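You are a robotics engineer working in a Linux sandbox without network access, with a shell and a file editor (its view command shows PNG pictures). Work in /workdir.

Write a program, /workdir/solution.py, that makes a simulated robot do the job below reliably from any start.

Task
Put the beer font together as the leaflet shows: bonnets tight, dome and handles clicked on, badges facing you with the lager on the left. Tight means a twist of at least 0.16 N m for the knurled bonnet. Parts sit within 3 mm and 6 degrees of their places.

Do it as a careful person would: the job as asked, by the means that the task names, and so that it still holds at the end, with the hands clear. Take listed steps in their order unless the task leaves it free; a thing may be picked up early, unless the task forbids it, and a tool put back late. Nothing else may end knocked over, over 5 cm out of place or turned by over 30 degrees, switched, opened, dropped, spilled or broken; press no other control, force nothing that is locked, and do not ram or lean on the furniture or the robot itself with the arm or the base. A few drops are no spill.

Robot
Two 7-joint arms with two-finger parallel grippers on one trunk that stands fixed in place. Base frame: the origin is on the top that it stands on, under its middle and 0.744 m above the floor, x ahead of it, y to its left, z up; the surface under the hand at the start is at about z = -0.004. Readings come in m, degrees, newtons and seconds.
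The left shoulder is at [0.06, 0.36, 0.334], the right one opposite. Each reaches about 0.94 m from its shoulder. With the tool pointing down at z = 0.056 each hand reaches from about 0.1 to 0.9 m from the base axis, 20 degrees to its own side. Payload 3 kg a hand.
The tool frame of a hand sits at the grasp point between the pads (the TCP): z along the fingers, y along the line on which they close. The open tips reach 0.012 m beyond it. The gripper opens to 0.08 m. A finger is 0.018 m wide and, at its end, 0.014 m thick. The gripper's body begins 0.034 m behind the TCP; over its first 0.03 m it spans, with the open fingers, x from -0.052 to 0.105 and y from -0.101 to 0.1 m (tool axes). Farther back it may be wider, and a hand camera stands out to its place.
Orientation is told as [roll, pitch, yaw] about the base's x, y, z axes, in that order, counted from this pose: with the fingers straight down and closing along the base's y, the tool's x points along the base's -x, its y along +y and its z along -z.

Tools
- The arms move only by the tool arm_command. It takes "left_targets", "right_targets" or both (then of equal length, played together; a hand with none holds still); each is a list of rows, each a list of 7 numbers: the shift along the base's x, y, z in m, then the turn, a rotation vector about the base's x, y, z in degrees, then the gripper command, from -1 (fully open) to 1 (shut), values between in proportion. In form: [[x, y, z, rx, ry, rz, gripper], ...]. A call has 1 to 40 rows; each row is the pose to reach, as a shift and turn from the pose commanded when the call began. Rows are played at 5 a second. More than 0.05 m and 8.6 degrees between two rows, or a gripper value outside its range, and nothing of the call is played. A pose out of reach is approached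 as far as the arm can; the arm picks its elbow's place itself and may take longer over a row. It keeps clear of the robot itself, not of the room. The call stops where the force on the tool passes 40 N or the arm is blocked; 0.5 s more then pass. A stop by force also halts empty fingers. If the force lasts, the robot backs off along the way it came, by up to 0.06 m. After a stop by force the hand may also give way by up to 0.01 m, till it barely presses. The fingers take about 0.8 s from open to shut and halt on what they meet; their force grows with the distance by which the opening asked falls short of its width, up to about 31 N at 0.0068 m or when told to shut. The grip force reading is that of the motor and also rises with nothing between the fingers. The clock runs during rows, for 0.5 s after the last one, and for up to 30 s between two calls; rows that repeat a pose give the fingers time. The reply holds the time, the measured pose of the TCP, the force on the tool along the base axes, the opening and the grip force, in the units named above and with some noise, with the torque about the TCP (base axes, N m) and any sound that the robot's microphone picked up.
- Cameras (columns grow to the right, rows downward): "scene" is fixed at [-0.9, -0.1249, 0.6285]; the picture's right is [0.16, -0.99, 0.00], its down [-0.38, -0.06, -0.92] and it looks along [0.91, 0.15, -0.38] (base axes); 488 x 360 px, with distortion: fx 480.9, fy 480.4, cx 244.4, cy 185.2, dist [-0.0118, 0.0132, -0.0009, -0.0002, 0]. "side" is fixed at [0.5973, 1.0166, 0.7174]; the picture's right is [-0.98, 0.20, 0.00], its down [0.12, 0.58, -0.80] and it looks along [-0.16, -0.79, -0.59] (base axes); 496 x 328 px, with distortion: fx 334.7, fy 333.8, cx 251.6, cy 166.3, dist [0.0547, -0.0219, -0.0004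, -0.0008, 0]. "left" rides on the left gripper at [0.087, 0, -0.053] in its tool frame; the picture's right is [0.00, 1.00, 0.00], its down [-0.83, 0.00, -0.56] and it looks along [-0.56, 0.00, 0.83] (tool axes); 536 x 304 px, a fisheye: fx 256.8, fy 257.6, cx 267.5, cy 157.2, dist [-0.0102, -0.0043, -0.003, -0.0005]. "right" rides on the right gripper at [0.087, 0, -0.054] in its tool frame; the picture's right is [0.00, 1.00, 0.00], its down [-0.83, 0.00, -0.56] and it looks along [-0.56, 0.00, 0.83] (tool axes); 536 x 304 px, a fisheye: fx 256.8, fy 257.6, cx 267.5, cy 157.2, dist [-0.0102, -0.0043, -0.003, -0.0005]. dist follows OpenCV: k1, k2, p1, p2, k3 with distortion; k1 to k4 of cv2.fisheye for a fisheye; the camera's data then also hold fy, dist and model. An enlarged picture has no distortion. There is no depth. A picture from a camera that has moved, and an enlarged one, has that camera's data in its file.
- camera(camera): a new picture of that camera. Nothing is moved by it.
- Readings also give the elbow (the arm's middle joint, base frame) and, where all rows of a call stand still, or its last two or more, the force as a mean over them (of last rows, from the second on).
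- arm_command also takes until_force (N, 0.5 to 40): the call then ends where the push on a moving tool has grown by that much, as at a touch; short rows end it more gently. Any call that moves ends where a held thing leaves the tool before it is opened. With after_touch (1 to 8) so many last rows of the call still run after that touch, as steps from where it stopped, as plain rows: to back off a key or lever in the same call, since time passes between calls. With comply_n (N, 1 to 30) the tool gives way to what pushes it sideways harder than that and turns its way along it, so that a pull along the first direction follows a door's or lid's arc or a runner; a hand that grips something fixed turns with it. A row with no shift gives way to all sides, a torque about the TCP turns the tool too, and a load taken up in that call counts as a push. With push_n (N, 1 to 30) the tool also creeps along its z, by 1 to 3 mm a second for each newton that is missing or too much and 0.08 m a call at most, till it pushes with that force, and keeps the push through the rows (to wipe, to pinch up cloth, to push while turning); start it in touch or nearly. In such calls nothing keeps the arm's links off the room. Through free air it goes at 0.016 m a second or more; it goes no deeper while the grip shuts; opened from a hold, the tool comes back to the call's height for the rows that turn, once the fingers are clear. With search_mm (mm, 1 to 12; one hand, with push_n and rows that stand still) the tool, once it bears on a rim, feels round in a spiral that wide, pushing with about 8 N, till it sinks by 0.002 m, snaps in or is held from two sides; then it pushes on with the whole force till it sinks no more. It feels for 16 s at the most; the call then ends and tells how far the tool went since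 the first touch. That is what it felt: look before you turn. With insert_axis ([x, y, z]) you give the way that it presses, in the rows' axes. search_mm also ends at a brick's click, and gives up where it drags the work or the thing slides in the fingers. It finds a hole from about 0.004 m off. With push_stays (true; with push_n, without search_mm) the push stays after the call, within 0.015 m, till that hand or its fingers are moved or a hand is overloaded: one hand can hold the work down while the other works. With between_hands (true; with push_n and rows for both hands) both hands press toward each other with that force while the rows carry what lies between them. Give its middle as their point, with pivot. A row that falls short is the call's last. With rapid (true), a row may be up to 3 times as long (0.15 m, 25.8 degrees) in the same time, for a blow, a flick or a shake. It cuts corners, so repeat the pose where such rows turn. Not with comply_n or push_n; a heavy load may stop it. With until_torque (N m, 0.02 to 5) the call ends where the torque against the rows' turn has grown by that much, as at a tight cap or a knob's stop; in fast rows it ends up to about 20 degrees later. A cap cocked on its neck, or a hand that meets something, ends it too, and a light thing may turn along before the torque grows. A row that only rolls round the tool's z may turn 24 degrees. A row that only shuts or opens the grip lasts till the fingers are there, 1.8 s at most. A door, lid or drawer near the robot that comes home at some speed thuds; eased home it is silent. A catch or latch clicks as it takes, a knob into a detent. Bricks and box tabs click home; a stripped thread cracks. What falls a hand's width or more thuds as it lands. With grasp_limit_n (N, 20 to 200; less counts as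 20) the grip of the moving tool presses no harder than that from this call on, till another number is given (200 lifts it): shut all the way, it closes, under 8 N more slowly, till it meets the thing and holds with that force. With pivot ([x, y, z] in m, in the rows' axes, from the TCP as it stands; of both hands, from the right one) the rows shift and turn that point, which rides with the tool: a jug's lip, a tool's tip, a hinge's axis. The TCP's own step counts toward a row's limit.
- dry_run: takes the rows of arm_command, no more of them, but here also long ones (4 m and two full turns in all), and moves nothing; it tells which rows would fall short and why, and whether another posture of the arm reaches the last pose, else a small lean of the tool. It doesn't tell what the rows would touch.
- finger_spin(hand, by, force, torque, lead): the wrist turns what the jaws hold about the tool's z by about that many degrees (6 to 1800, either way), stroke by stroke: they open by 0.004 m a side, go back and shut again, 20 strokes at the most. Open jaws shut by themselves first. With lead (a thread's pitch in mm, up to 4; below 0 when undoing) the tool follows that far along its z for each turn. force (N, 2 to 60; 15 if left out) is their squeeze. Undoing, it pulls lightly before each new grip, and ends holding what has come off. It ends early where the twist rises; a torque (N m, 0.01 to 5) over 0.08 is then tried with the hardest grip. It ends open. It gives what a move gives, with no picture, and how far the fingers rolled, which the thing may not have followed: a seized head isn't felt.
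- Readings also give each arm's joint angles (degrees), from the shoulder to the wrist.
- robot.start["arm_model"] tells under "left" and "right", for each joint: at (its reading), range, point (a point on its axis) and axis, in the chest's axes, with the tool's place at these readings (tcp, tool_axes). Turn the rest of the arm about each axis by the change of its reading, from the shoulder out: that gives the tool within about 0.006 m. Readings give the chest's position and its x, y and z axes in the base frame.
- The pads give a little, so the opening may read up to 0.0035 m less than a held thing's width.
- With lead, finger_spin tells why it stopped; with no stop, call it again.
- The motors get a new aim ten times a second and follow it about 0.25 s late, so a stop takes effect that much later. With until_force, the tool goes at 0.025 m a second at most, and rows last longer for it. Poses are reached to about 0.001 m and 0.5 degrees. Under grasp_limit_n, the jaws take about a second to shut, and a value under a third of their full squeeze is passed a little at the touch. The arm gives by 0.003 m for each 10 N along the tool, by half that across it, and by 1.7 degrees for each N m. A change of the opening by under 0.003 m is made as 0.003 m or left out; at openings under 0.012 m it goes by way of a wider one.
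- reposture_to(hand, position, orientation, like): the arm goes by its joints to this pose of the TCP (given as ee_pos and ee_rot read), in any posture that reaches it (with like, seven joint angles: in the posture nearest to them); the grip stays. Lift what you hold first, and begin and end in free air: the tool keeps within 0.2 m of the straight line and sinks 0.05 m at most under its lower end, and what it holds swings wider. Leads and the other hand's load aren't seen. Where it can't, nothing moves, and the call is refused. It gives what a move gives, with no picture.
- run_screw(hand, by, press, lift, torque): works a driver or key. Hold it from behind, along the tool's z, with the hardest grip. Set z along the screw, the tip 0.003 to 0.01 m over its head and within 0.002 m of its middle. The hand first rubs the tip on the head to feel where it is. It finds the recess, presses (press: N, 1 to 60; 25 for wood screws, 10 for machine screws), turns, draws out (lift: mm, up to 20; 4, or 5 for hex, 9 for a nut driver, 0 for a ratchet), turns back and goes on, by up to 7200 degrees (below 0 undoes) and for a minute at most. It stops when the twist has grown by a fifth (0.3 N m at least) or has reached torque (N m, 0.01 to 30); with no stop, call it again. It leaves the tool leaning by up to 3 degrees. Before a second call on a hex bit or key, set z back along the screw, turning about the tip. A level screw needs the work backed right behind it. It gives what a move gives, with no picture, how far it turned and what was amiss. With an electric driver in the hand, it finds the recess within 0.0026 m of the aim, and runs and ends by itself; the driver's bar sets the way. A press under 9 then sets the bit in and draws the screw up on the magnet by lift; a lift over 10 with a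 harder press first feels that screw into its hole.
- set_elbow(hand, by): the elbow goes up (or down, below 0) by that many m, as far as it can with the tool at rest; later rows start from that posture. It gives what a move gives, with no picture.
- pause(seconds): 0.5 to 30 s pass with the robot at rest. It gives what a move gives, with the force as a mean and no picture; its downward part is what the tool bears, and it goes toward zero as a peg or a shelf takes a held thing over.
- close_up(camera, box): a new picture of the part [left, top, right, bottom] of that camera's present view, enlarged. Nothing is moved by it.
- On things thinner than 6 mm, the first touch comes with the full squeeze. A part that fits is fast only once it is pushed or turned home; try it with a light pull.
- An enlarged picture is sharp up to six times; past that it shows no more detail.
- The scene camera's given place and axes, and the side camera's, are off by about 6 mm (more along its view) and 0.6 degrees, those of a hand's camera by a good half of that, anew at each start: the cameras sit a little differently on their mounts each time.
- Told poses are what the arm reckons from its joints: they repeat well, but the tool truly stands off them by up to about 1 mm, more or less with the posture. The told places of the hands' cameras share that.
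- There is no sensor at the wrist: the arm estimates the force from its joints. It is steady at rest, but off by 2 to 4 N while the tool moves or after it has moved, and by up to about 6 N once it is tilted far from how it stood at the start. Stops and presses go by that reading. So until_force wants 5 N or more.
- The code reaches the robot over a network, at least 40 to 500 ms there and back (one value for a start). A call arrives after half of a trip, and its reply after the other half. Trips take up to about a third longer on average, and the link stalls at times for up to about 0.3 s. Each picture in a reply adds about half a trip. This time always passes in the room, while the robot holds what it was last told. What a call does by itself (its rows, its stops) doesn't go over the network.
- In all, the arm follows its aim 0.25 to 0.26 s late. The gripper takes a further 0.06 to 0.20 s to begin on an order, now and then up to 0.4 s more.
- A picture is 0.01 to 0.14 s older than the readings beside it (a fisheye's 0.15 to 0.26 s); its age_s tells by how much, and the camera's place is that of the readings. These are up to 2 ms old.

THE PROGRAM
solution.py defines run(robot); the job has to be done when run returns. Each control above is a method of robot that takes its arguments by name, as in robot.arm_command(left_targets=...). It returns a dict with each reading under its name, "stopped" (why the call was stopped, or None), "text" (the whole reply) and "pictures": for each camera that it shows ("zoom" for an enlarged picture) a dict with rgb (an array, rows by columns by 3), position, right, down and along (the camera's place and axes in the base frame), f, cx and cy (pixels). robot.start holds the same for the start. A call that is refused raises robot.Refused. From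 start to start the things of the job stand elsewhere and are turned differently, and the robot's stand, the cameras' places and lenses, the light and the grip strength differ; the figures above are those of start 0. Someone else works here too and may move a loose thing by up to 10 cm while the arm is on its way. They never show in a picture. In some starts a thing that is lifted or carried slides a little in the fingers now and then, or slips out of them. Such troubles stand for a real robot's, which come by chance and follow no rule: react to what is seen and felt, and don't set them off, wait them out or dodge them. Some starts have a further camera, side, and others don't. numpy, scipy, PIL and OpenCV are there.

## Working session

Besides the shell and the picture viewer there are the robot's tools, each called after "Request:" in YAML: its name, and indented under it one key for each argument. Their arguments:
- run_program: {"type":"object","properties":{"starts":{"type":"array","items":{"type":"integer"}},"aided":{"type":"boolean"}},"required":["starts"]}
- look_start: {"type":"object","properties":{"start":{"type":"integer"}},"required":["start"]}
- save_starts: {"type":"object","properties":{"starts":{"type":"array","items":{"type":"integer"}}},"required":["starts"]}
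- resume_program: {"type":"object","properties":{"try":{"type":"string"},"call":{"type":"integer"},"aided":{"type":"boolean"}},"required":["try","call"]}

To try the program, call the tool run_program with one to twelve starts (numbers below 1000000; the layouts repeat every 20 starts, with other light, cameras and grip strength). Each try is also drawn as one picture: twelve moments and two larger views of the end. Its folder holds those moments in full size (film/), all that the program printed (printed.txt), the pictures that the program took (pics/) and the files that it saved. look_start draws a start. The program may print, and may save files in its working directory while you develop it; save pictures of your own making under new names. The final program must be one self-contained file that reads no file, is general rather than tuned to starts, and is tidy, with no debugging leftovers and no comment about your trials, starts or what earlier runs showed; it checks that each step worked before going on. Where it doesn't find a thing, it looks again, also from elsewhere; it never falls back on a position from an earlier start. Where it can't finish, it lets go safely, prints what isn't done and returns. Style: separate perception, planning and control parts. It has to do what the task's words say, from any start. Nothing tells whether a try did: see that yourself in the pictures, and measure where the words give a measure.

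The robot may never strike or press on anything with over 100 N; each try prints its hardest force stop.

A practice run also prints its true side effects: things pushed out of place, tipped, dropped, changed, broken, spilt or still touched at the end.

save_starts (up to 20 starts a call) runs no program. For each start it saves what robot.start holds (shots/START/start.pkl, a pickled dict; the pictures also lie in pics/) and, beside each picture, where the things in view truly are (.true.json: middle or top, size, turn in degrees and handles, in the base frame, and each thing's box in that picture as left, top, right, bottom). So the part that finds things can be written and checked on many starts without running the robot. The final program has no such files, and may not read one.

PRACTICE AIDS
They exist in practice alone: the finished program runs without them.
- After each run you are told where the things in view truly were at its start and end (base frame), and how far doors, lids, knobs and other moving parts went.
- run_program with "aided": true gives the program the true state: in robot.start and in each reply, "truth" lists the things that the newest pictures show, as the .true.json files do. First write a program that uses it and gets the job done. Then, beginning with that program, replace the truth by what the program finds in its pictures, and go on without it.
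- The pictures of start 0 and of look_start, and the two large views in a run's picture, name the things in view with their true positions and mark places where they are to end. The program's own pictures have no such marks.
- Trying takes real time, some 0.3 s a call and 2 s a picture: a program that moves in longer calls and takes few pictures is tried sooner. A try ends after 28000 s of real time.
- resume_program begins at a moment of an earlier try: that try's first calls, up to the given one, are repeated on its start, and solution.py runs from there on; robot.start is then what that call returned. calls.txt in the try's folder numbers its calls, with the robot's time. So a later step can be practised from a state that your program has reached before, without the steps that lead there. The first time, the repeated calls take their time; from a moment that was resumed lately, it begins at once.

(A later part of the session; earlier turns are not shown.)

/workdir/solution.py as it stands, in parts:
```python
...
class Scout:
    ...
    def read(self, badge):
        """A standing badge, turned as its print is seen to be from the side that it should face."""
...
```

View /workdir/v/a.png

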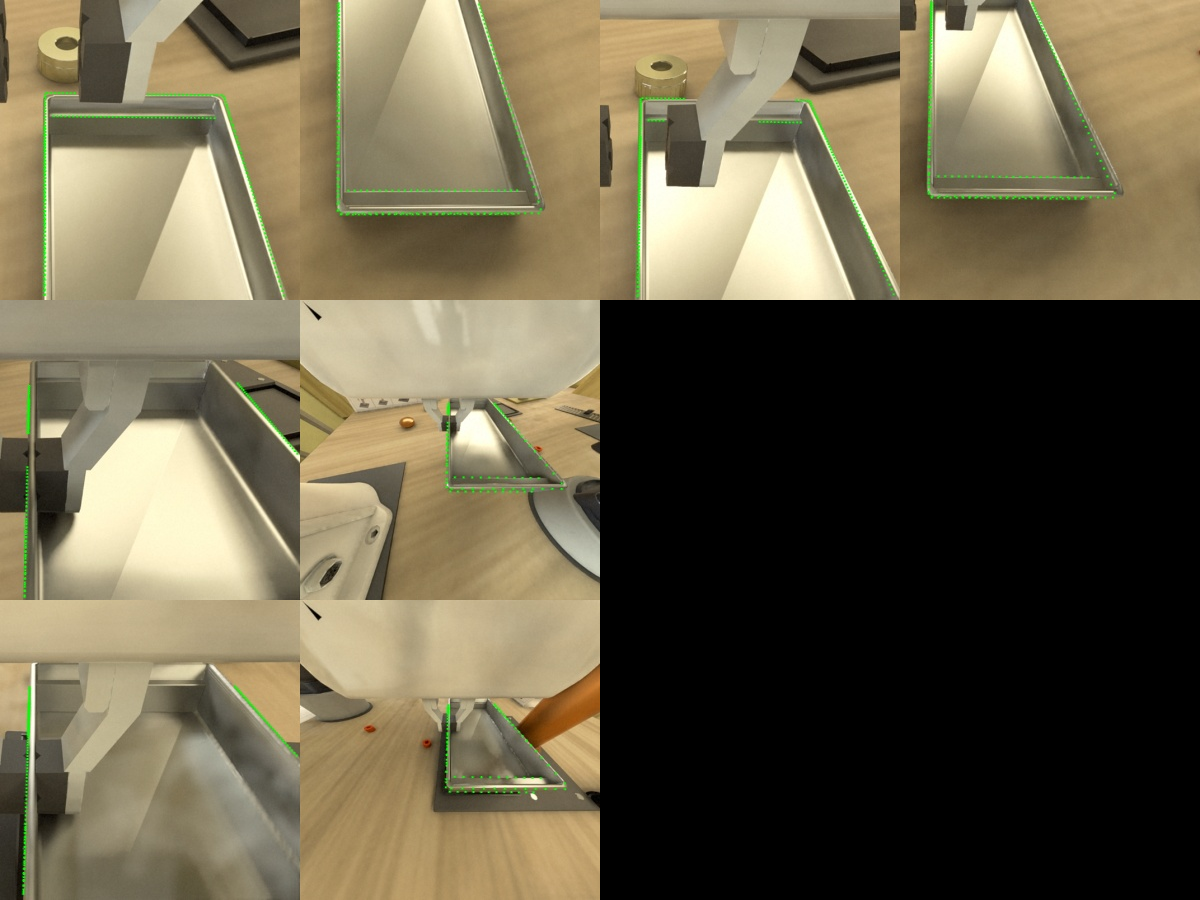

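```bash
cd /workdir && ls && wc -l src/*.py solution.py dev/final_069.py && cat dev/build.sh && cat /tmp/lim.py && ls runs 2>/dev/null | tail -3
```

```text
dev
pics
runs
shots
solution.py
src
start0
v
    96 src/a_head.py
   217 src/b_solids.py
   199 src/c_parts.py
   191 src/d_view.py
   163 src/e_fit.py
   433 src/f_find.py
   105 src/g_kin.py
   250 src/h_space.py
   556 src/i_plan.py
   292 src/m_control.py
   112 src/n_scout.py
   320 src/o_fitter.py
   153 src/p_job.py
  3233 solution.py
  3086 dev/final_069.py
  9406 total
#!/bin/bash
cd /workdir; python3 - src/*.py "$@" > solution.py <<'PY'
import sys
print('\n\n\n'.join(open(f).read().strip('\n') for f in sys.argv[1:]))
PY
python3 -m py_compile solution.py; rm -rf __pycache__
MAX_SETBACKS=16;MAX_CALLS=1400
069_start188
069_start189
069_start190
```

```bash
cd /workdir && dev/build.sh && cmp solution.py dev/final_069.py && awk 'length>100' solution.py | wc -l; python3 -m pyflakes solution.py 2>&1 | head; sed -n 1,520p solution.py
```

```text
0
python3.13: No module named pyflakes
"""Assembles the beer font in the order of its leaflet.

The file has five parts: geometry, shapes, perception, planning and control, then the job.
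Lengths are in metres and angles in degrees, but for the shapes, which are drawn in millimetres.
"""
import contextlib
import copy
import functools
import itertools
import math
from typing import NamedTuple

import cv2
import numpy as np
from scipy.linalg import block_diag
from scipy.sparse.csgraph import dijkstra
from scipy.spatial.distance import cdist
from scipy.spatial.transform import Rotation

MM = 0.001
UP = np.array([0.0, 0.0, 1.0])
DOWNWARD = np.diag([-1.0, 1, -1, 1])
CHANCE = np.random.default_rng(0)


# ======================================================================================
# Geometry
# ======================================================================================

def shift(x, y=None, z=None):
    """A pure translation, as a 4 x 4 pose."""
    pose = np.eye(4)
    pose[:3, 3] = x if y is None else (x, y, z)
    return pose


def turn(axis, degrees):
    """A pure rotation about a named or given axis, as a 4 x 4 pose."""
    if isinstance(axis, str):
        axis = np.eye(3)["xyz".index(axis)]
    pose = np.eye(4)
    pose[:3, :3] = cv2.Rodrigues(unit(np.asarray(axis, float)) * math.radians(degrees))[0]
    return pose


def inverse(pose):
    result = np.eye(4)
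    result[:3, :3] = pose[:3, :3].T
    result[:3, 3] = -pose[:3, :3].T @ pose[:3, 3]
    return result


def apply(pose, points):
    return np.asarray(points, float) @ pose[:3, :3].T + pose[:3, 3]


def length(vectors):
    return np.linalg.norm(vectors, axis=-1)


def unit(vectors):
    return vectors / np.maximum(length(vectors), 1e-12)[..., None]


def nudged(pose, step):
    """The pose shifted by step[:3] and turned about its own origin by step[3:6] (radians)."""
    result = pose.copy()
    result[:3, :3] = cv2.Rodrigues(np.array(step[3:6], float))[0] @ pose[:3, :3]
    result[:3, 3] += step[:3]
    return result


def difference(start, end):
    """The step for which nudged(start, step) is end."""
    spin = Rotation.from_matrix(end[:3, :3] @ start[:3, :3].T).as_rotvec()
    return np.concatenate([end[:3, 3] - start[:3, 3], spin])


def angle_between(a, b):
    return math.degrees(math.acos(np.clip(unit(a) @ unit(b), -1, 1)))


def wrapped(degrees):
    return (degrees + 180) % 360 - 180


def lattice(*axes):
    """Every combination of the given values, one to a row."""
    return np.stack(np.meshgrid(*axes, indexing="ij"), -1).reshape(-1, len(axes)).astype(float)


def span(reach, step):
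    """Evenly spaced values from -reach to reach, zero among them."""
    count = int(round(reach / step))
    return np.arange(-count, count + 1) * step


# ======================================================================================
# Shapes
# ======================================================================================

def line_points(a, b, spacing):
    """Points along a straight edge, with the edge's direction at each."""
    count = int(round(length(b - a) / spacing))
    points = a + ((np.arange(count) + 0.5) / max(count, 1))[:, None] * (b - a)
    return points, np.tile(unit(b - a), (count, 1))


class Lathe:
    """A body of revolution about z, from (radius, height) pairs. Rings are visible creases."""

    def __init__(self, profile, rings=(), pose=None, outlined=True):
        self.profile = np.array(profile, float)
        self.rings = rings
        self.pose = np.eye(4) if pose is None else pose
        self.into = np.linalg.inv(self.pose)
        self.outlined = outlined
        self.cones = [(*a, *b) for a, b in zip(self.profile, self.profile[1:]) if b[1] > a[1]]

    @staticmethod
    def circle(radius, height, spacing):
        angles = np.linspace(0, 2 * math.pi, max(12, int(2 * math.pi * radius / spacing)), False)
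        outward = np.stack([np.cos(angles), np.sin(angles), 0 * angles], 1)
        return outward * radius + height * UP, np.cross(UP, outward), outward

    def edges(self, eye, spacing):
        """Yields the points and directions of the edges that may show from the eye."""
        for radius, height in self.rings:
            yield self.circle(radius, height, spacing)[:2]
        if not self.outlined:
            return
        closed = np.vstack([[0, self.profile[0, 1]], self.profile, [0, self.profile[-1, 1]]])
        for before, corner, after in zip(closed, closed[1:], closed[2:]):
            if corner[0] > 0 and tuple(corner) not in self.rings:
                points, along, outward = self.circle(*corner, spacing)
                faces = [((outward * side[1] - UP * side[0]) * (eye - points)).sum(1) > 0
                         for side in (corner - before, after - corner)]
                yield points[faces[0] != faces[1]], along[faces[0] != faces[1]]
        for r0, z0, r1, z1 in self.cones:
            cosine = (r0 + (r1 - r0) * (eye[2] - z0) / (z1 - z0)) / max(length(eye[:2]), 1e-6)
            for sign in (-1, 1) if abs(cosine) < 1 else ():
                angle = math.atan2(eye[1], eye[0]) + sign * math.acos(cosine)
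                outward = np.array([math.cos(angle), math.sin(angle), 0])
                yield line_points(outward * r0 + UP * z0, outward * r1 + UP * z1, spacing)

    def hides(self, points, eye, skin):
        """Which points have this body, grown by skin, between them and the eye."""
        hidden = np.zeros(len(points), bool)
        ray = eye - points
        rise = np.where(np.abs(ray[:, 2]) < 1e-9, 1e-9, ray[:, 2])
        for r0, z0, r1, z1 in self.cones:
            ends = (np.array([[z0 - skin], [z1 + skin]]) - points[:, 2]) / rise
            first, last = np.maximum(ends.min(0), 0), np.minimum(ends.max(0), 1)
            slope = (r1 - r0) / (z1 - z0)
            radius, growth = r0 + skin + slope * (points[:, 2] - z0), slope * rise
            a = (ray[:, :2] ** 2).sum(1) - growth ** 2
            b = (ray[:, :2] * points[:, :2]).sum(1) - radius * growth
            c = (points[:, :2] ** 2).sum(1) - radius ** 2
            for t in (first, last, np.clip(-b / np.maximum(a, 1e-9), first, last)):
                hidden |= (first < last) & (a * t * t + 2 * b * t + c < 0)
        return hidden

    def distance(self, points):
        radius, height = length(points[:, :2]), points[:, 2]
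        nearest = np.full(len(points), np.inf)
        for r0, z0, r1, z1 in self.cones:
            level = np.clip(height, z0, z1)
            aside = np.maximum(radius - r0 - (r1 - r0) * (level - z0) / (z1 - z0), 0)
            nearest = np.minimum(nearest, np.hypot(aside, height - level))
        return nearest

    def corners(self):
        radius = self.profile[:, 0].max()
        return lattice((-radius, radius), (-radius, radius), self.profile[[0, -1], 1])

    def surface(self, spacing):
        levels = [np.linspace((r0, z0), (r1, z1), int((z1 - z0) / spacing) + 2)
                  for r0, z0, r1, z1 in self.cones]
        return np.vstack([self.circle(*level, spacing)[0]
                          for level in np.unique(np.vstack(levels), axis=0)])


class Block:
    """A box between two values on each axis. With rim, the edges of its top always show."""

    def __init__(self, xs, ys, zs, rim=False, pose=None, outlined=True):
        self.bounds = np.sort(np.array([xs, ys, zs], float), 1).T
        self.rim = rim
        self.pose = np.eye(4) if pose is None else pose
        self.into = inverse(self.pose)
        self.outlined = outlined

    def edges(self, eye, spacing):
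        facing = np.array([eye < self.bounds[0], eye > self.bounds[1]])
        for (along, u, v), i, j in itertools.product(((0, 1, 2), (1, 0, 2), (2, 0, 1)),
                                                     (0, 1), (0, 1)):
            on_rim = self.rim and along != 2 and j == 1
            if on_rim or (self.outlined and facing[i, u] != facing[j, v]):
                ends = self.bounds.copy()
                ends[:, u], ends[:, v] = self.bounds[i, u], self.bounds[j, v]
                yield line_points(ends[0], ends[1], spacing)

    def hides(self, points, eye, skin):
        ray = eye - points
        grown = self.bounds + np.array([[-skin], [skin]])
        ends = (grown[:, None] - points) / np.where(np.abs(ray) < 1e-9, 1e-9, ray)
        return np.maximum(ends.min(0).max(1), 0) < np.minimum(ends.max(0).min(1), 1)

    def distance(self, points):
        return length(points - np.clip(points, *self.bounds))

    def corners(self):
        return lattice(*self.bounds.T)

    def surface(self, spacing):
        points = lattice(*(np.linspace(a, b, int((b - a) / spacing) + 2) for a, b in self.bounds.T))
        return points[(points[:, None] == self.bounds).any((1, 2))]


class Lines:
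    """Straight edges that show on a body, each given by its two ends. They take up no room."""

    def __init__(self, ends):
        self.ends = np.array(ends, float)
        self.pose = self.into = np.eye(4)

    def edges(self, eye, spacing):
        return [line_points(a, b, spacing) for a, b in self.ends]

    def hides(self, points, eye, skin):
        return np.zeros(len(points), bool)

    def distance(self, points):
        return np.full(len(points), np.inf)

    def corners(self):
        return self.ends.reshape(-1, 3)

    def surface(self, spacing):
        return self.corners()


def placed(solid, pose):
    """A copy of a solid, moved by a pose."""
    result = copy.copy(solid)
    result.pose, result.into = pose @ solid.pose, solid.into @ inverse(pose)
    return result


class Thing:
    """A list of solids at a pose in the room and at some scale."""

    def __init__(self, kind, solids, pose, scale=1.0):
        self.kind, self.solids, self.pose, self.scale = kind, solids, pose, scale

    @property
    def origin(self):
        return self.pose[:3, 3]

    @property
    def axis(self):
        return self.pose[:3, 2]

    def at(self, pose, scale=None):
        return Thing(self.kind, self.solids, pose, scale or self.scale)

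    def point(self, *drawn):
        """Where points of the drawing lie in the room."""
        drawn = np.array(drawn[0] if len(drawn) == 1 else drawn, float)
        return apply(self.pose, drawn * self.scale * MM)

    def frame(self, x, y, z):
        return self.pose @ shift(np.array([x, y, z]) * self.scale * MM)

    def drawn(self, points):
        """Where points of the room lie in the drawing."""
        return apply(inverse(self.pose), points) / (self.scale * MM)

    def corners(self):
        return self.point(np.vstack([apply(s.pose, s.corners()) for s in self.solids]))

    def surface(self, spacing):
        return self.point(np.vstack([apply(s.pose, s.surface(spacing / MM)) for s in self.solids]))

    def ball(self):
        """The middle and radius of a ball that holds the thing."""
        corners = self.corners()
        middle = (corners.min(0) + corners.max(0)) / 2
        return middle, length(corners - middle).max()

    def distance(self, points):
        drawn = self.drawn(points)
        return np.min([s.distance(apply(s.into, drawn)) for s in self.solids],
                      0) * self.scale * MM

    def hides(self, points, eye, skin=-0.1):
        drawn, eye = self.drawn(points), self.drawn(eye)
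        return np.any([s.hides(apply(s.into, drawn), apply(s.into, eye), skin)
                       for s in self.solids], 0)

    def outline(self, eye, spacing, others=()):
        """The points and directions of the edges that show from the eye."""
        points, along = [np.zeros((0, 3))], [np.zeros((0, 3))]
        for solid in self.solids:
            for edge in solid.edges(apply(solid.into, self.drawn(eye)), spacing / MM):
                points.append(self.point(apply(solid.pose, edge[0])))
                along.append(edge[1] @ (self.pose @ solid.pose)[:3, :3].T)
        points, along = np.vstack(points), np.vstack(along)
        hidden = self.hides(points, eye)
        for other in others:
            hidden |= other.hides(points, eye, skin=0.5)
        return points[~hidden], along[~hidden]


# The font stands on the origin of its drawing. Its taps point along -x, and +y is on the left.
SIDES = {"left": 1, "right": -1}
PLATE_TOP, RACK_TOP, COLUMN_TOP, SLOT_TOP, TAP_TOP = 6.2, 9.5, 234.0, 222.0, 211.7
TRAY_X, TAP_X, TAP_Y = -105.0, -75.0, 62.0
LEAFLET_LEAN = 30
SEAL_WIDTH = 15.4


def walls(x, y, thickness, height, pose=None, outlined=False):
    """Four walls whose outer faces lie so far from their middle."""
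    return [Block(xs, ys, (1, height), pose=pose, outlined=outlined) for side in (1, -1)
            for xs, ys in (((side * (x - thickness), side * x), (-y, y)),
                           ((-x, x), (side * (y - thickness), side * y)))]


def frame_shape(outlined):
    """The low frame on the font's plate in which the tray sits."""
    return walls(49, 94, 3, 11, shift(TRAY_X, 0, 0), outlined)


def tap_shape(pose=None):
    return Lathe([(5.5, 138), (8.4, 180), (14, 180), (14, 201.4), (12, 201.4), (12, TAP_TOP)],
                 [(12, TAP_TOP), (9.9, TAP_TOP), (14, 201.4)], pose)


def font_shape():
    solids = [Block((-165, 45), (-110, 110), (0.3, 4.5)),
              Block((-162, 42), (-107, 107), (4.5, PLATE_TOP), outlined=False),
              *frame_shape(False),
              Lathe([(36, 5), (36, 10), (25, 18), (25, COLUMN_TOP)],
                    [(25, COLUMN_TOP), (21.9, COLUMN_TOP)]),
              Lathe([(17, -100), (19, -98), (19, 98), (17, 100)],
                    pose=shift(0, 0, 190) @ turn("x", 90))]
    for side in SIDES.values():
        solids += [Block((-7.6, 7.6), (side * 32.4, side * 91.6), (205, SLOT_TOP)),
                   tap_shape(shift(TAP_X, side * TAP_Y, 0)),
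                   Lathe([(8, TAP_X), (8, 0)], pose=shift(0, side * TAP_Y, 190) @ turn("y", 90))]
        solids += [Lathe([(3.5, 5), (3.5, 6.4)], [(3.5, 6.4)], shift(x, side * 95, 0), False)
                   for x in (-35, 30)]
    return solids


def rack_shape():
    solids = [Block((-60, 60), (-115, 115), (0, RACK_TOP), rim=True)]
    solids += [Block((-42, -28), (y - 29, y + 29), (RACK_TOP, 22), outlined=False)
               for y in (-50, 50)]
    solids += [Lathe([(r, RACK_TOP), (r, 17)], [(r, 17), (r - 3.7, 17)], shift(35, y, 0))
               for r, y in ((15.8, 85), (15.8, 30), (13.2, -30), (13.2, -85))]
    return solids


def on_leaflet(ys, zs):
    """Points of the leaflet's leaning face, given from the middle of the dark plan on it."""
    return apply(turn("y", LEAFLET_LEAN) @ shift(-0.3, -135, 45), lattice([0], ys, zs))


def leaflet_shape():
    plan = on_leaflet((-34.5, 34.5), (-34, 34))
    return [Block((0, 185), (-202, 202), (0, 1)),
            Block((0, 2), (-202, 202), (0, 293), pose=turn("y", LEAFLET_LEAN)),
            Block((148, 185), (-190, 190), (1, 248), outlined=False),
            Lines(plan[[(0, 1), (1, 3), (3, 2), (2, 0)], :])]


def beyond_shape():
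    """The higher table behind the font's own, and the things on it."""
    return [Block((348, 900), (-900, 900), (0, 135)), Block((420, 900), (-900, 900), (135, 270))]


def tray_shape():
    corners = np.array([(45.3, 90.5), (-45.3, 90.5), (-45.3, -90.5), (45.3, -90.5)])
    rims = [[(*a, z), (*b, z)] for a, b in zip(corners, np.roll(corners, 1, 0)) for z in (0, 22.7)]
    ledges = [[(-42, y, 16), (42, y, 16)] for y in (-81.1, 81.1)]
    return [Block((-45, 45), (-90, 90), (0, 2), outlined=False), *walls(45, 90, 2.7, 22.5),
            Lines(rims + ledges)]


def grid_shape():
    slots = [[(-32, y, 3.5), (32, y, 3.5)]
             for y in np.outer((1, -1), 16.1 + 9.53 * np.arange(7)).flat]
    return [Block((-41, 41), (-86, 86), (0, 3.5)), Lathe([(8, 3.5), (8, 19.6)], [(8, 19.6)]),
            Lines(slots)]


def seal_shape(width=SEAL_WIDTH):
    """A seal, which fingers can squeeze to a smaller width along y."""
    wall = [(7.7, 0), (7.7, 9)]
    return [Lathe(wall, wall + [(3.9, 0), (3.9, 9)], np.diag([1, width / SEAL_WIDTH, 1, 1]))]


class Kind:
    """What is known of a kind of thing.

    Its colour is a range each of redness, yellowness and brightness, and shows at the probes.
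    It is sought in steps of grain. Each rest is a way to lie on a level top, with the turn about
    the vertical after which it looks the same; the usual rests come first. With hollow, the middle
    of its top shows dark.
    """

    def __init__(self, solids, colour, probes, grain, rests, usual=1, hollow=False):
        self.solids, self.colour, self.probes = solids, colour, np.array(probes, float)
        self.grain, self.rests, self.usual, self.hollow = grain * MM, rests, usual, hollow


def upright(period=0):
    return np.eye(4), period


def lying(radius, middle, tilt=90):
    return shift(0, 0, radius) @ turn("y", tilt) @ shift(0, 0, -middle), 180


def upturned(height, period=0):
    return shift(0, 0, height) @ turn("y", 180), period


BLACK = ((-0.2, 0.2), (-0.25, 0.25), (0, 0.62))
DARK = ((-0.5, 1.0), (-0.5, 1.0), (0, 0.42))
WHITE = ((-0.15, 0.11), (-0.14, 0.19), (0.68, 9))
STEEL = ((-0.2, 0.15), (-0.2, 0.29), (0.38, 9))
RED = ((0.55, 9), (-0.7, 9), (0.3, 9))
COPPER = ((0.28, 1.1), (-0.05, 9), (0.4, 9))
YELLOW = ((0, 0.75), (0.5, 9), (0.65, 9))
GREEN = ((-9, -0.1), (0.04, 9), (0.25, 9))
HOLE, BORE = 6.7, 12.4
BADGE = [Block((-4, 4), (-25.9, 25.9), (0, 57.8), rim=True)]

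# Things are sought in this order, so that the plainer ones keep their places from the others.
KINDS = {
    "plate": Kind([Block((-105, 105), (-110, 110), (0.3, 4.5))], BLACK,
                  lattice((0, -80, 80), (0, -80, 80), [5]), 8, [upright(90)]),
    "grid": Kind(grid_shape(), BLACK, lattice((0, -36, 36), (0, -80, 80), [3]), 6, [upright(180)]),
    "tray": Kind(tray_shape(), STEEL, lattice((0, -25, 25), (0, -65, 65), [8]), 6, [upright(180)]),
    "dome": Kind([Lathe([(20, 0), (21.4, 1.6), (21.4, 8.3), (26, 8.3), (26, 19.2), (20, 23),
                         (11, 26.5), (0, 28)], [(20, 0), (26, 8.3), (26, 19.2)])], COPPER,
                 lattice((0, -12, 12), (0, -12, 12), [20]), 3,
                 [upright(), lying(26, 14), upturned(28)]),
    "lager badge": Kind(BADGE, YELLOW, lattice([0], (0, -20, 20), (32, 50)), 3,
                        [upright(180), lying(4, 29)]),
    "cider badge": Kind(BADGE, GREEN, lattice([0], (0, -20, 20), (32, 50)), 3,
                        [upright(180), lying(4, 29)]),
    "seal": Kind(seal_shape(), RED, lattice((4, -4), (4, -4), [9]), 1.6,
                 [upright(), lying(7.7, 4.5)]),
    "bonnet": Kind([Lathe([(17, 0), (17, 14.7)], [(17, 14.7), (HOLE, 14.7), (BORE, 0)])], STEEL,
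                   lattice((-8.5, 8.5), (-8.5, 8.5), [13]), 2.2,
                   [upright(), lying(17, 7.4), upturned(14.7)], hollow=True),
    "piston": Kind([Lathe([(8, 0), (8, 15), (6, 15), (6, 48), (5.3, 50)], [(5.3, 50), (8, 15)])],
                   WHITE, lattice([0], [0], (25, 5, 14, 36, 46)), 2.6,
                   [upright(), lying(7.4, 25, 93.5), upturned(50)], 2),
    "handle": Kind([Lathe([(10.45, 0), (10.45, 18), (12.7, 65.4), (7.8, 71.8)], [(7.8, 71.8)])],
                   BLACK, lattice([0], [0], (36, 6, 20, 52, 65)), 2.8,
                   [upright(), lying(12.4, 36, 87), upturned(72)], 2),
}

# The hand is drawn in the tool frame.
HAND_BODY = [Block((-23, 23), (-101, 101), (-65, -34)), Block((-32, 32), (-101, 101), (-105, -65)),
             Block((-33, 33), (-88, 88), (-145, -105)), Block((-54, -23), (-18, 18), (-92, -50)),
             Block((32, 72), (-8, 8), (-112, -75)), Block((72, 112), (-16, 16), (-98, -64)),
             Block((72, 105), (-16, 16), (-64, -48))]
PAD_MIDDLE, PAD_HALF = 3.2, 8.8


def finger_shape(opening):
    half = opening / MM / 2
    return [Block((-x, x), (side * (half + inner), side * (half + outer)), zs)
            for side in (1, -1)
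            for x, inner, outer, zs in ((PAD_HALF, 0, 14, (-5.6, 12)), (10, 6, 20, (-16, -5.6)),
                                        (10.5, 11, 27, (-34, -16)))]


def pad_edges(opening, side):
    """The edges of a finger's pad that the hand's own camera sees."""
    ends = np.array([[(8.8, 9.1, -5), (8.8, 9.1, 8.5)], [(8.8, 0, -5.4), (8.8, 9, -5.4)],
                     [(8.8, 0, 9.9), (8.8, 8, 9.9)], [(-8, 8.1, -5.4), (8, 8.1, -5.4)],
                     [(-8.8, 0, -5.4), (-8.8, 7, -5.4)]]) + [0, opening / MM / 2, 0]
    return Lines(ends * [1, side, 1])


FEET = np.array([(60, 360, 0), (60, -360, 0)])


def stand_shape():
    """The fixed parts of the robot, in the base frame: its mast and the feet of its arms."""
    solids = [Lathe([(58, -12), (58, 60), (45, 60), (45, 95)], pose=shift(-15, 0, 0)),
              Block((-140, 62), (-32, 32), (88, 120)),
              Lathe([(27, 0), (27, 900)], pose=shift(-24, 0, 100) @ turn("y", -11))]
    for foot in map(shift, FEET):
        solids += [Block((-150, 97), (-93, 93), (-12, 1), pose=foot),
                   Block((-155, -20), (-92, 92), (0, 75), pose=foot),
                   Lathe([(82, 0), (74, 50), (60, 140), (58, 215)], pose=foot)]
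    return solids


def berth_shape():
    """The room around the feet of the arms that the robot keeps its hands out of."""
    profile = [(70, 18), (90, 24), (101, 34), (101, 152), (80, 168), (80, 215)]
    return [Lathe(profile, pose=shift(foot)) for foot in FEET]


# ======================================================================================
# Perception
# ======================================================================================

def sample(image, pixels):
    """The image's values at the pixels, which may be an array of any shape."""
    flat = np.ascontiguousarray(pixels, np.float32).reshape(-1, 2)
```

```bash
cd /workdir && cat > /tmp/unused.py <<'E'
import ast,re,sys
src=open('solution.py').read()
t=ast.parse(src)
names=set()
for n in ast.walk(t):
    if isinstance(n,(ast.FunctionDef,ast.ClassDef)): names.add(n.name)
for n in t.body:
    if isinstance(n,ast.Assign):
        for x in ast.walk(n):
            if isinstance(x,ast.Name) and isinstance(x.ctx,ast.Store): names.add(x.id)
    if isinstance(n,(ast.Import,ast.ImportFrom)):
        for a in n.names: names.add(a.asname or a.name)
for n in sorted(names):
    if len(re.findall(r'\b'+n+r'\b',src))<2: print('unused',n)
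# locals
for f in ast.walk(t):
    if isinstance(f,ast.FunctionDef):
        st={x.id for x in ast.walk(f) if isinstance(x,ast.Name) and isinstance(x.ctx,ast.Store)}|{a.arg for a in f.args.args}
        ld={x.id for x in ast.walk(f) if isinstance(x,ast.Name) and isinstance(x.ctx,ast.Load)}
        u=st-ld-{'_','self'}
        if u: print(f.name,f.lineno,u)
at={x.attr for x in ast.walk(t) if isinstance(x,ast.Attribute) and isinstance(x.ctx,ast.Store)}
al={x.attr for x in ast.walk(t) if isinstance(x,ast.Attribute) and isinstance(x.ctx,ast.Load)}
print(at-al)
E
python3 /tmp/unused.py; grep -n "print(\|open(\|truth\|imwrite\|sleep" solution.py; cat src/o_fitter.py src/p_job.py
```

```text
edges 227 {'eye'}
hides 230 {'eye', 'skin'}
surface 239 {'spacing'}
things 2208 {'without'}
set()
3042:    def check_print(self, step):
3058:                        self.check_print(step)
3061:                print(f"{step.title}: {setback}")
3075:                    print(f"{step.title}: done")
3077:            print(f"Stopped: {reason}.")
3082:        print("Not done: " + ", ".join(undone) if undone else "The font is put together.")
class Handler:
    """Takes parts up and sets them down. Its forces are in newtons."""

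    TOUCH, BUMP = 7, 12
    GENTLE, UNLIMITED = 20, 200
    DOUBTFUL, CERTAIN = 0.22, 0.32

    def __init__(self, rig):
        self.rig, self.planner, self.scene = rig, rig.planner, rig.scene
        self.haven = None

    @contextlib.contextmanager
    def visit(self, arm, approach):
        """Brings an arm to the start of an approach, and back out if something there goes wrong."""
        if approach.cost == math.inf:
            raise Setback(f"the {arm.side} arm has no room")
        if not arm.load and arm.opening != approach.opening:
            arm.set_opening(approach.opening)
        self.haven = None
        try:
            self.rig.go(arm, approach.posture)
            yield
        except Setback as setback:
            if isinstance(setback, Obstruction):
                self.planner.shun(arm, approach)
            if self.haven is not None and arm.miss(self.haven) > 0.003:
                arm.push(self.haven, 0.05, None if arm.load else self.BUMP)
            raise

    def advance(self, arm, pose):
        """Moves on to a pose that should be in free air, and then is the one to fall back on."""
        arm.move(pose, 0.05, self.BUMP)
        self.haven = pose

    def withdraw(self, arm, pose):
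        self.haven = pose
        arm.move(pose, 0.05, None if arm.load else self.BUMP)

    def look_in(self, arm, approach, balls):
        """Views of balls in the room, taken from two places on the way in."""
        views = []
        for pose in approach.poses[:2]:
            self.advance(arm, pose)
            for view in arm.camera.views_of(balls):
                view.hand += [arm.held] if arm.load else []
                views.append(view)
        return views

    def inspect(self, plan):
        """Looks closely at a plan's part. Returns how well it is seen, and the part as seen."""
        scene, part = self.scene, plan.part
        views = self.look_in(plan.arm, plan.approach, framing(part, 0.01))
        score, seen = find_from_near(part, views, scene.near(part, views))
        scene.loose.remove(part)
        if score < self.DOUBTFUL:
            scene.disprove(part)
            raise Setback(f"the {part.kind} is not where it was")
        scene.loose.append(seen)
        return score, seen

    def take(self, plan):
        arm = plan.arm
        self.rig.listen_anew()
        with self.visit(arm, plan.approach):
            score, seen = self.inspect(plan)
            try:
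                approach = self.grasp(plan, seen)
            except Obstruction:
                self.planner.failed_holds.append((seen.kind, plan.hold))
                if score < self.CERTAIN:
                    self.scene.loose.remove(seen)
                    self.scene.mislaid.append(seen)
                raise
            self.scene.loose.remove(seen)
            self.lift(arm, approach)

    def lift(self, arm, approach):
        for pose in approach.poses[3:]:
            self.withdraw(arm, pose)
        self.check_load(arm)

    def take_by_feel(self, plan, part):
        """Takes a part from where it ought to be, right below the hand. Says whether it was."""
        try:
            approach = self.grasp(plan, part)
        except Setback:
            return False
        self.lift(plan.arm, approach)
        return True

    def grasp(self, plan, part):
        """Closes the fingers on a part as it was just seen. Returns the approach that it took."""
        arm, hold, approach = plan.arm, plan.hold, self.planner.adjusted(plan, part)
        if approach is None:
            raise Setback(f"the {part.kind} lies otherwise than it seemed")
        near, grasp = approach.poses[1:3]
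        if approach.opening != arm.opening:
            arm.set_opening(approach.opening)
        arm.move(near, within=0.001)
        if arm.push(grasp, 0.025, self.TOUCH):
            arm.lower(-0.001, 0.025)
        if arm.miss(grasp) > (0.007 if is_large(part) else 0.003):
            raise Obstruction("the fingers meet something")
        slack = apply(inverse(arm.pose), grasp[:3, 3]) * [1, 0, 1] * (not is_large(part))
        arm.set_opening(0.0, grasp_limit_n=self.GENTLE if part.kind == "seal" else self.UNLIMITED)
        exact = hold.cost < MAKESHIFT and part.kind != "seal"
        least = max(0.85 * hold.width - 0.0015, 0.001) if exact else 0.003
        if not least < arm.width < 1.1 * hold.width + 0.0015:
            arm.set_opening(approach.opening)
            raise Obstruction(f"the fingers did not close on the {part.kind}")
        arm.load = part.at(shift(slack) @ inverse(hold.grip))
        arm.source = Place(shift(off_the_feet(part)) @ part.pose)
        return approach

    def check_load(self, arm):
        """Looks at how the load sits in the fingers, and notes where it was lost if it is gone."""
        views = arm.camera.views_of(framing(arm.held, 0.008))
        if arm.width < 0.001:
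            self.scene.mislaid.append(arm.held)
            arm.load = None
            raise Setback(f"the {self.scene.mislaid[-1].kind} has slipped out of the fingers")
        score, seen = find_in_hand(arm.held, views)
        if score > 0.2:
            arm.load = arm.load.at(inverse(views[0].tool) @ seen.pose)

    def let_go(self, arm, approach):
        """Opens the fingers, and returns the two poses that lead out."""
        arm.load = None
        arm.set_opening(approach.opening)
        return shift(arm.pose[:3, 3] - approach.poses[2, :3, 3]) @ approach.poses[3:]

    def set_down(self, arm, wanted, seat):
        """Sets the load down at the wanted place, or else where there is room."""
        place, approach = self.planner.to_set_down(arm, wanted, seat)
        with self.visit(arm, approach):
            self.advance(arm, approach.poses[1])
            self.check_load(arm)
            part = arm.load.at(place.pose)
            lowest, floor = (thing.surface(0.01)[:, 2].min() for thing in (arm.held, part))
            arm.lower(lowest - floor + (0.0005 if part.kind == "seal" else 0.006), 0.01, self.TOUCH)
            rolls = is_round(part) and is_awry(part)
            (self.scene.mislaid if rolls else self.scene.loose).append(part)
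            for pose in self.let_go(arm, approach):
                self.withdraw(arm, pose)

    def put_back(self, arm, seat):
        """Empties a hand: where its load came from, else where there is room, else right below."""
        for _ in range(3):
            with contextlib.suppress(Setback):
                if arm.load:
                    self.check_load(arm)
                    self.set_down(arm, arm.source, seat)
        if arm.load:
            above = arm.aim
            arm.lower(above[2, 3] - self.scene.table, 0.025, self.TOUCH)
            self.scene.mislaid.append(arm.held)
            arm.load = None
            arm.set_opening(arm.width + 0.012)
            arm.push(above, 0.05)


class Fitter(Handler):
    """Puts parts on their seats and makes them fast."""

    FIRM = 29
    TIGHT = 0.3  # N m; the leaflet's 0.16 with a margin for the error of the reading
    CLICKED = ("dome", "handle")
    FASTENED = ("piston", "bonnet", *CLICKED)

    def install(self, arm, step):
        """Puts the load on its seat. Says whether it is then felt and seen to be home."""
        approach = self.planner.to_release(arm, step.place(self.scene.font))
        with self.visit(arm, approach):
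            font = self.sight_seat(arm, step, approach)
            seat = approach.poses[2] @ arm.load.pose
            seat[:3, 3] = font.point(step.seat)
            tries = {"piston": [self.press_in, self.feel_in] * 3,
                     "grid": [self.rock_in] * 2}.get(step.kind, [self.feel_in] * 2)
            if not any(self.enter(arm, step, font, seat, lower_in) for lower_in in tries):
                raise Obstruction(f"the {step.title} does not go in")
            self.scene.fitted[step] = arm.load.at(seat)
            return self.secure(arm, step, font, approach)

    def mend(self, step):
        """Looks again at a part that may not be home, and fastens it anew if it is in its seat.

        A look cannot tell that a bonnet is tight, nor that a part has clicked on. The grid is
        fitted anew, for it is hard to see how it lies once an end is down in the tray.
        """
        scene, part = self.scene, self.scene.fitted[step]
        fast = self.rig.has_heard("snap") if step.kind in self.CLICKED else step.kind != "bonnet"
        plan = self.planner.to_regrasp(part)
        with self.visit(plan.arm, plan.approach):
            views = self.look_in(plan.arm, plan.approach, framing(part, 0.025))
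            font = scene.font_near(step.seat, views)
            seen = self.seen_on_seat(step, font, views)
            if fast and seen and step.is_home(font, seen):
                return True
            if seen and step.has_entered(font, seen) and step.kind in self.FASTENED:
                scene.fitted[step] = part.at(shift(seen.ball()[0] - part.ball()[0]) @ part.pose)
                return self.secure(plan.arm, step, font, self.grasp(plan, scene.fitted[step]))
            del scene.fitted[step]
            if step.kind != "grid" or not self.take_by_feel(plan, part):
                (scene.loose if seen else scene.mislaid).append(seen or part)
                raise Setback(f"the {step.title} is not in its place")
        return self.install(plan.arm, step)

    def sight_seat(self, arm, step, approach):
        seated = arm.load.at(self.scene.font.frame(*step.seat))
        height = self.scene.font.point(0, 0, (step.mouth + step.snag) / 2)[2]
        balls = [((*middle[:2], height), radius) for middle, radius in framing(seated, 0.015)]
        return self.scene.font_near(step.seat, self.look_in(arm, approach, balls))

    def seen_on_seat(self, step, font, views):
        """The step's part as the views show it at its seat, or None."""
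        part = self.scene.fitted[step].at(font.frame(*step.seat))
        others = [font, *(thing for other, thing in self.scene.fitted.items() if other != step)]
        score, seen = find_seated(part, views, others)
        if score > {"tray": 0.18, "grid": 0.18, "seal": 0.35}.get(step.kind, 0.3):
            return seen
        return part if step.kind == "seal" and shows_seal(views, font, step.seat) else None

    def enter(self, arm, step, font, seat, lower_in):
        """Lowers the load into its seat in the given manner, or else lifts it again. Says which."""
        self.check_load(arm)
        seated = seat @ inverse(arm.load.pose)
        hover = shift(((step.mouth - step.seat[2]) * font.scale + 4) * MM * UP) @ seated
        if not self.planner.allows(arm, [hover, shift(0.002 * UP) @ seated]):
            raise Setback(f"the {step.kind} has shifted too far in the fingers")
        arm.descend(hover, self.BUMP)
        if step.kind == "seal":
            arm.push(seated, 0.01, self.TOUCH)
            return True
        if lower_in(arm, step, font, seated):
            return True
        arm.move(shift(0.02 * UP) @ hover, 0.03)
        return False

    def sinks(self, arm, step, font, seated, slack=0):
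        """Lowers the load till it touches. Says whether it has passed all that could hold it up."""
        arm.lower(arm.aim[2, 3] - seated[2, 3] + 0.012, 0.011, self.TOUCH)
        return font.drawn(arm.held.origin)[2] < step.snag + slack

    def feel_in(self, arm, step, font, seated):
        """Lowers the load lightly, and feels round for the way if it bears on a rim."""
        if self.sinks(arm, step, font, seated):
            return True
        arm.play(np.zeros((3, 6)), push_n=8 if is_large(step) else 10, search_mm=4,
                 insert_axis=[0, 0, -1])
        return self.sinks(arm, step, font, seated, slack=1)

    def rock_in(self, arm, step, font, seated):
        """Lowers the grid lightly and rocks it off the rim; a steady push would slam it down."""
        for radius in (0.0015, 0.0022, 0.003):
            if self.sinks(arm, step, font, seated):
                return True
            arm.rock(radius)
        return self.sinks(arm, step, font, seated, slack=1)

    def press_in(self, arm, step, font, seated):
        """Lowers a piston lightly. If a tight seal holds it up, it drives that down for a new try.

        Pressing may shift the piston in the fingers, so only a light touch tells that it is in.
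        """
        if self.sinks(arm, step, font, seated):
            return True
        arm.press(seated, self.FIRM)
        return False

    def secure(self, arm, step, font, approach):
        """Fastens a seated load and withdraws. Says whether it is felt and seen to be home."""
        try:
            fast = self.fasten(arm, step, font)
        finally:
            way_out = self.let_go(arm, approach)
        views = []
        for pose in way_out:
            self.withdraw(arm, pose)
            views += arm.camera.views_of(framing(self.scene.fitted[step], 0.012))
        seen = self.seen_on_seat(step, font, views)
        return fast and seen is not None and step.is_home(font, seen)

    def fasten(self, arm, step, font):
        """Screws, presses or clicks the load home. Says if it was felt or heard to get there."""
        offset = font.point(step.seat) - arm.held.origin
        if step.kind == "bonnet":
            aside = length((arm.pose[:3, 3] - font.point(step.seat))[:2])
            return aside < 0.002 and angle_between(arm.pose[:3, 2], -UP) < 2.5 and self.screw(arm)
        if step.kind in self.FASTENED:
            arm.ease_off()
            if step.kind == "piston":
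                arm.press(shift(offset) @ arm.pose, self.FIRM)
                return font.drawn(arm.held.origin)[2] < step.seat[2] + 2
            arm.lower(0.028, 0.008, self.FIRM)
            return self.rig.has_heard("snap")
        if step.kind != "seal":
            arm.push(shift(*0.6 * offset[:2], 0.001) @ arm.aim, 0.005)
        return True

    def screw(self, arm):
        """Runs the bonnet down, then twists it once more to measure that it is tight."""
        start, posture = arm.pose, arm.posture
        for _ in range(3):
            stopped = arm.call("finger_spin", hand=arm.side, by=1800, force=15, torque=self.TIGHT,
                               lead=1.5)
            arm.opening = arm.width
            if length((arm.pose - start)[:2, 3]) > 0.005:
                arm.lower(-0.02, 0.025)
                return False
            if stopped:
                break
        grasp = shift((arm.pose[2, 3] - start[2, 3]) * UP) @ start
        halfway = arm.kinematics.tool((posture + arm.posture) / 2)[0]
        for degrees in (-math.degrees(difference(start, halfway)[5]), -20, -10):
            arm.move(grasp @ turn("z", degrees))
        arm.set_opening(0.0)
        twist = np.radians(np.outer(np.arange(1, 31), [0, 0, 0, 0, 0, -0.7]))
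        return "torque" in (arm.play(twist, until_torque=self.TIGHT) or "")


# ======================================================================================
# The job
# ======================================================================================

def leaflet_steps():
    steps = [Step("drip tray", "tray", (TRAY_X, 0, 6.4), 11, 8.4),
             Step("drip grid", "grid", (TRAY_X, 0, 23), 31, 24.3)]
    for side, sign in SIDES.items():
        steps += [Step(f"{side} {kind}", kind, (TAP_X, sign * TAP_Y, height), mouth, snag)
                  for kind, height, mouth, snag in (("seal", TAP_TOP - 3, TAP_TOP, TAP_TOP),
                                                    ("piston", 195, 219, 204),
                                                    ("bonnet", 202.8, 245, 216))]
    steps.append(Step("dome", "dome", (0, 0, 227.3), COLUMN_TOP, 231.8))
    steps += [Step(kind, kind, (0, SIDES[side] * TAP_Y, 211), SLOT_TOP, 215)
              for kind, side in (("lager badge", "left"), ("cider badge", "right"))]
    steps += [Step(f"{side} handle", "handle", (TAP_X, sign * TAP_Y, 228), 245, 238)
              for side, sign in SIDES.items()]
    return steps


class Job:
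    """Works through the leaflet."""

    ATTEMPTS, DOUBTS = 20, 4

    def __init__(self, robot):
        self.rig = Rig(robot)
        self.scout = Scout(self.rig)
        self.steps, self.done = leaflet_steps(), []
        self.fitter = None

    def prepare(self):
        self.scout.take_stock([step.kind for step in self.steps])
        self.fitter = Fitter(self.rig)

    def seat_of(self, part):
        scene = self.rig.scene
        steps = [step for step in self.steps if step.kind == part.kind]
        return min(steps, key=lambda step: step in scene.fitted).place(scene.font)

    def parts_for(self, step):
        """The loose parts that would do for a step. Whatever is missing is looked for first."""
        scene = self.rig.scene
        while scene.mislaid:
            part = scene.mislaid.pop()
            self.scout.find(part.kind, part.ball()[0])
        if all(part.kind != step.kind for part in scene.loose):
            self.scout.find(step.kind)
        parts = [part for part in scene.loose if part.kind == step.kind]
        if not parts:
            raise Impasse(f"no {step.kind} is to be found")
        return parts

    def in_the_way(self, step, part):
        """The loose parts that lie on a step's seat, or that the tray and its grid would hem in."""
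        scene = self.rig.scene
        seated = part.at(step.place(scene.font).pose)
        yield from scene.beside(seated, 0.006)
        if is_large(step):
            fittings = [Thing(large.kind, KINDS[large.kind].solids, large.place(scene.font).pose,
                              part.scale) for large in filter(is_large, self.steps)]
            for other in scene.beside(seated, 0.2)[::-1]:
                if not is_large(other) and self.rig.planner.is_hemmed_in(other, fittings):
                    yield other

    def plans_for(self, step, parts):
        """Plans to clear the way, to move the step's part, and to make room around that part."""
        scene, planner = self.rig.scene, self.rig.planner
        for other in self.in_the_way(step, parts[0]):
            yield planner.to_shift(other, self.seat_of(other))[1]
        yield planner.choose(parts, step)
        for other in scene.beside(parts[0], 0.06):
            yield planner.to_shift(other, self.seat_of(other))[1]

    def move_for(self, step):
        """Moves one part toward a step. Says whether the step is done by that."""
        scene, fitter = self.rig.scene, self.fitter
        parts = self.parts_for(step)
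        plan = next(filter(None, self.plans_for(step, parts)), None)
        if plan is None:
            scene.loose.remove(parts[0])
            scene.disprove(parts[0])
            raise Setback(f"the {step.kind} is out of reach where it seems to be")
        fitter.take(plan)
        if plan.stopover is None:
            return fitter.install(plan.arm, step)
        fitter.set_down(plan.arm, plan.stopover, self.seat_of(plan.part))
        return False

    def suspect_seat(self, step):
        """A part that went missing over its seat, and has not fallen beside it, may be in there."""
        scene = self.rig.scene
        seat = step.place(scene.font).pose
        for part in scene.mislaid[-1:]:
            if part.kind == step.kind and length((part.origin - seat[:3, 3])[:2]) < 0.012:
                scene.mislaid.remove(part)
                if not self.scout.find_below(part):
                    scene.fitted[step] = part.at(seat)

    def attempt(self, step):
        """Moves one part, or mends the step's own, and ends with empty hands."""
        try:
            return self.fitter.mend(step) if step in self.rig.scene.fitted else self.move_for(step)
        finally:
            for arm in self.rig.arms:
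                if arm.load:
                    self.fitter.put_back(arm, self.seat_of(arm.load))

    def check_print(self, step):
        """Takes a badge that does not read right from the front for loose again."""
        scene = self.rig.scene
        seen = self.scout.read(scene.fitted[step])
        if seen is not scene.fitted[step]:
            del scene.fitted[step]
            scene.loose.append(seen)
            raise Setback(f"the {step.title} is the wrong way round")

    def do(self, step):
        """Works at a step. Says whether it is done; if not, its part is at least on the seat."""
        fitted, doubts = self.rig.scene.fitted, 0
        for left in range(self.ATTEMPTS, 0, -1):
            try:
                if self.attempt(step):
                    if is_badge(step):
                        self.check_print(step)
                    return True
            except Setback as setback:
                print(f"{step.title}: {setback}")
                if not doubts and step not in fitted:
                    self.suspect_seat(step)
            doubts = doubts + 1 if step in fitted else 0
            if doubts == self.DOUBTS or (doubts and left < self.DOUBTS):
                return False
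        raise Impasse(f"the {step.title} has failed too often")

    def run(self):
        try:
            self.prepare()
            for step in self.steps:
                if self.do(step):
                    self.done.append(step)
                    print(f"{step.title}: done")
        except (Impasse, Setback) as reason:
            print(f"Stopped: {reason}.")
        for arm in self.rig.arms:
            with contextlib.suppress(Setback):
                self.rig.park(arm)
        undone = [step.title for step in self.steps if step not in self.done]
        print("Not done: " + ", ".join(undone) if undone else "The font is put together.")


def run(robot):
    Job(robot).run()
```

```bash
cd /workdir && sed -n 2195,2215p solution.py; grep -n "def things\|\.things(" solution.py
```

```text
        for x, y, yaw in ((0.38, 0.48, 10), (0.5, 0.22, -15), (0.36, 0.04, -50), (0.17, 0.12, -65)):
            pose = turn("z", yaw * sign) @ turn("y", 25) @ DOWNWARD
            poses.append(shift((x, y * sign, 0.53) - (pose @ arm.camera.mount)[:3, 3]) @ pose)
        postures, costs = self.space(arm).reach(np.array(poses)[:, None])
        return postures[np.isfinite(costs)]


class UnknownScene:
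    """Stands in for the scene until it has been seen: nothing on the table is this tall."""

    table = 0.29

    @staticmethod
    def things(without=None):
        return [Thing("stand", stand_shape(), np.eye(4))]


# ======================================================================================
# Control
# ======================================================================================

1193:    def things(self, without=None):
1226:        return [other for other in self.things(thing)
1263:        for base in self.things():
1277:        kind, taken, found = KINDS[name], self.things(), []
1928:        return [*self.scene.things(without), self.berth]
1933:        lowest = without.surface(0.005)[:, 2].min() if without in self.scene.things() else math.inf
2208:    def things(without=None):
2539:            view.cover(rig.scene.things())
```

```bash
cd /workdir && cmp solution.py dev/final_069.py && echo same && ls runs | tail -2 && uptime
```

```text
same
069_start189
069_start190
 10:10:34 up 1 day,  7:43,  0 users,  load average: 0.08, 0.15, 0.58
```

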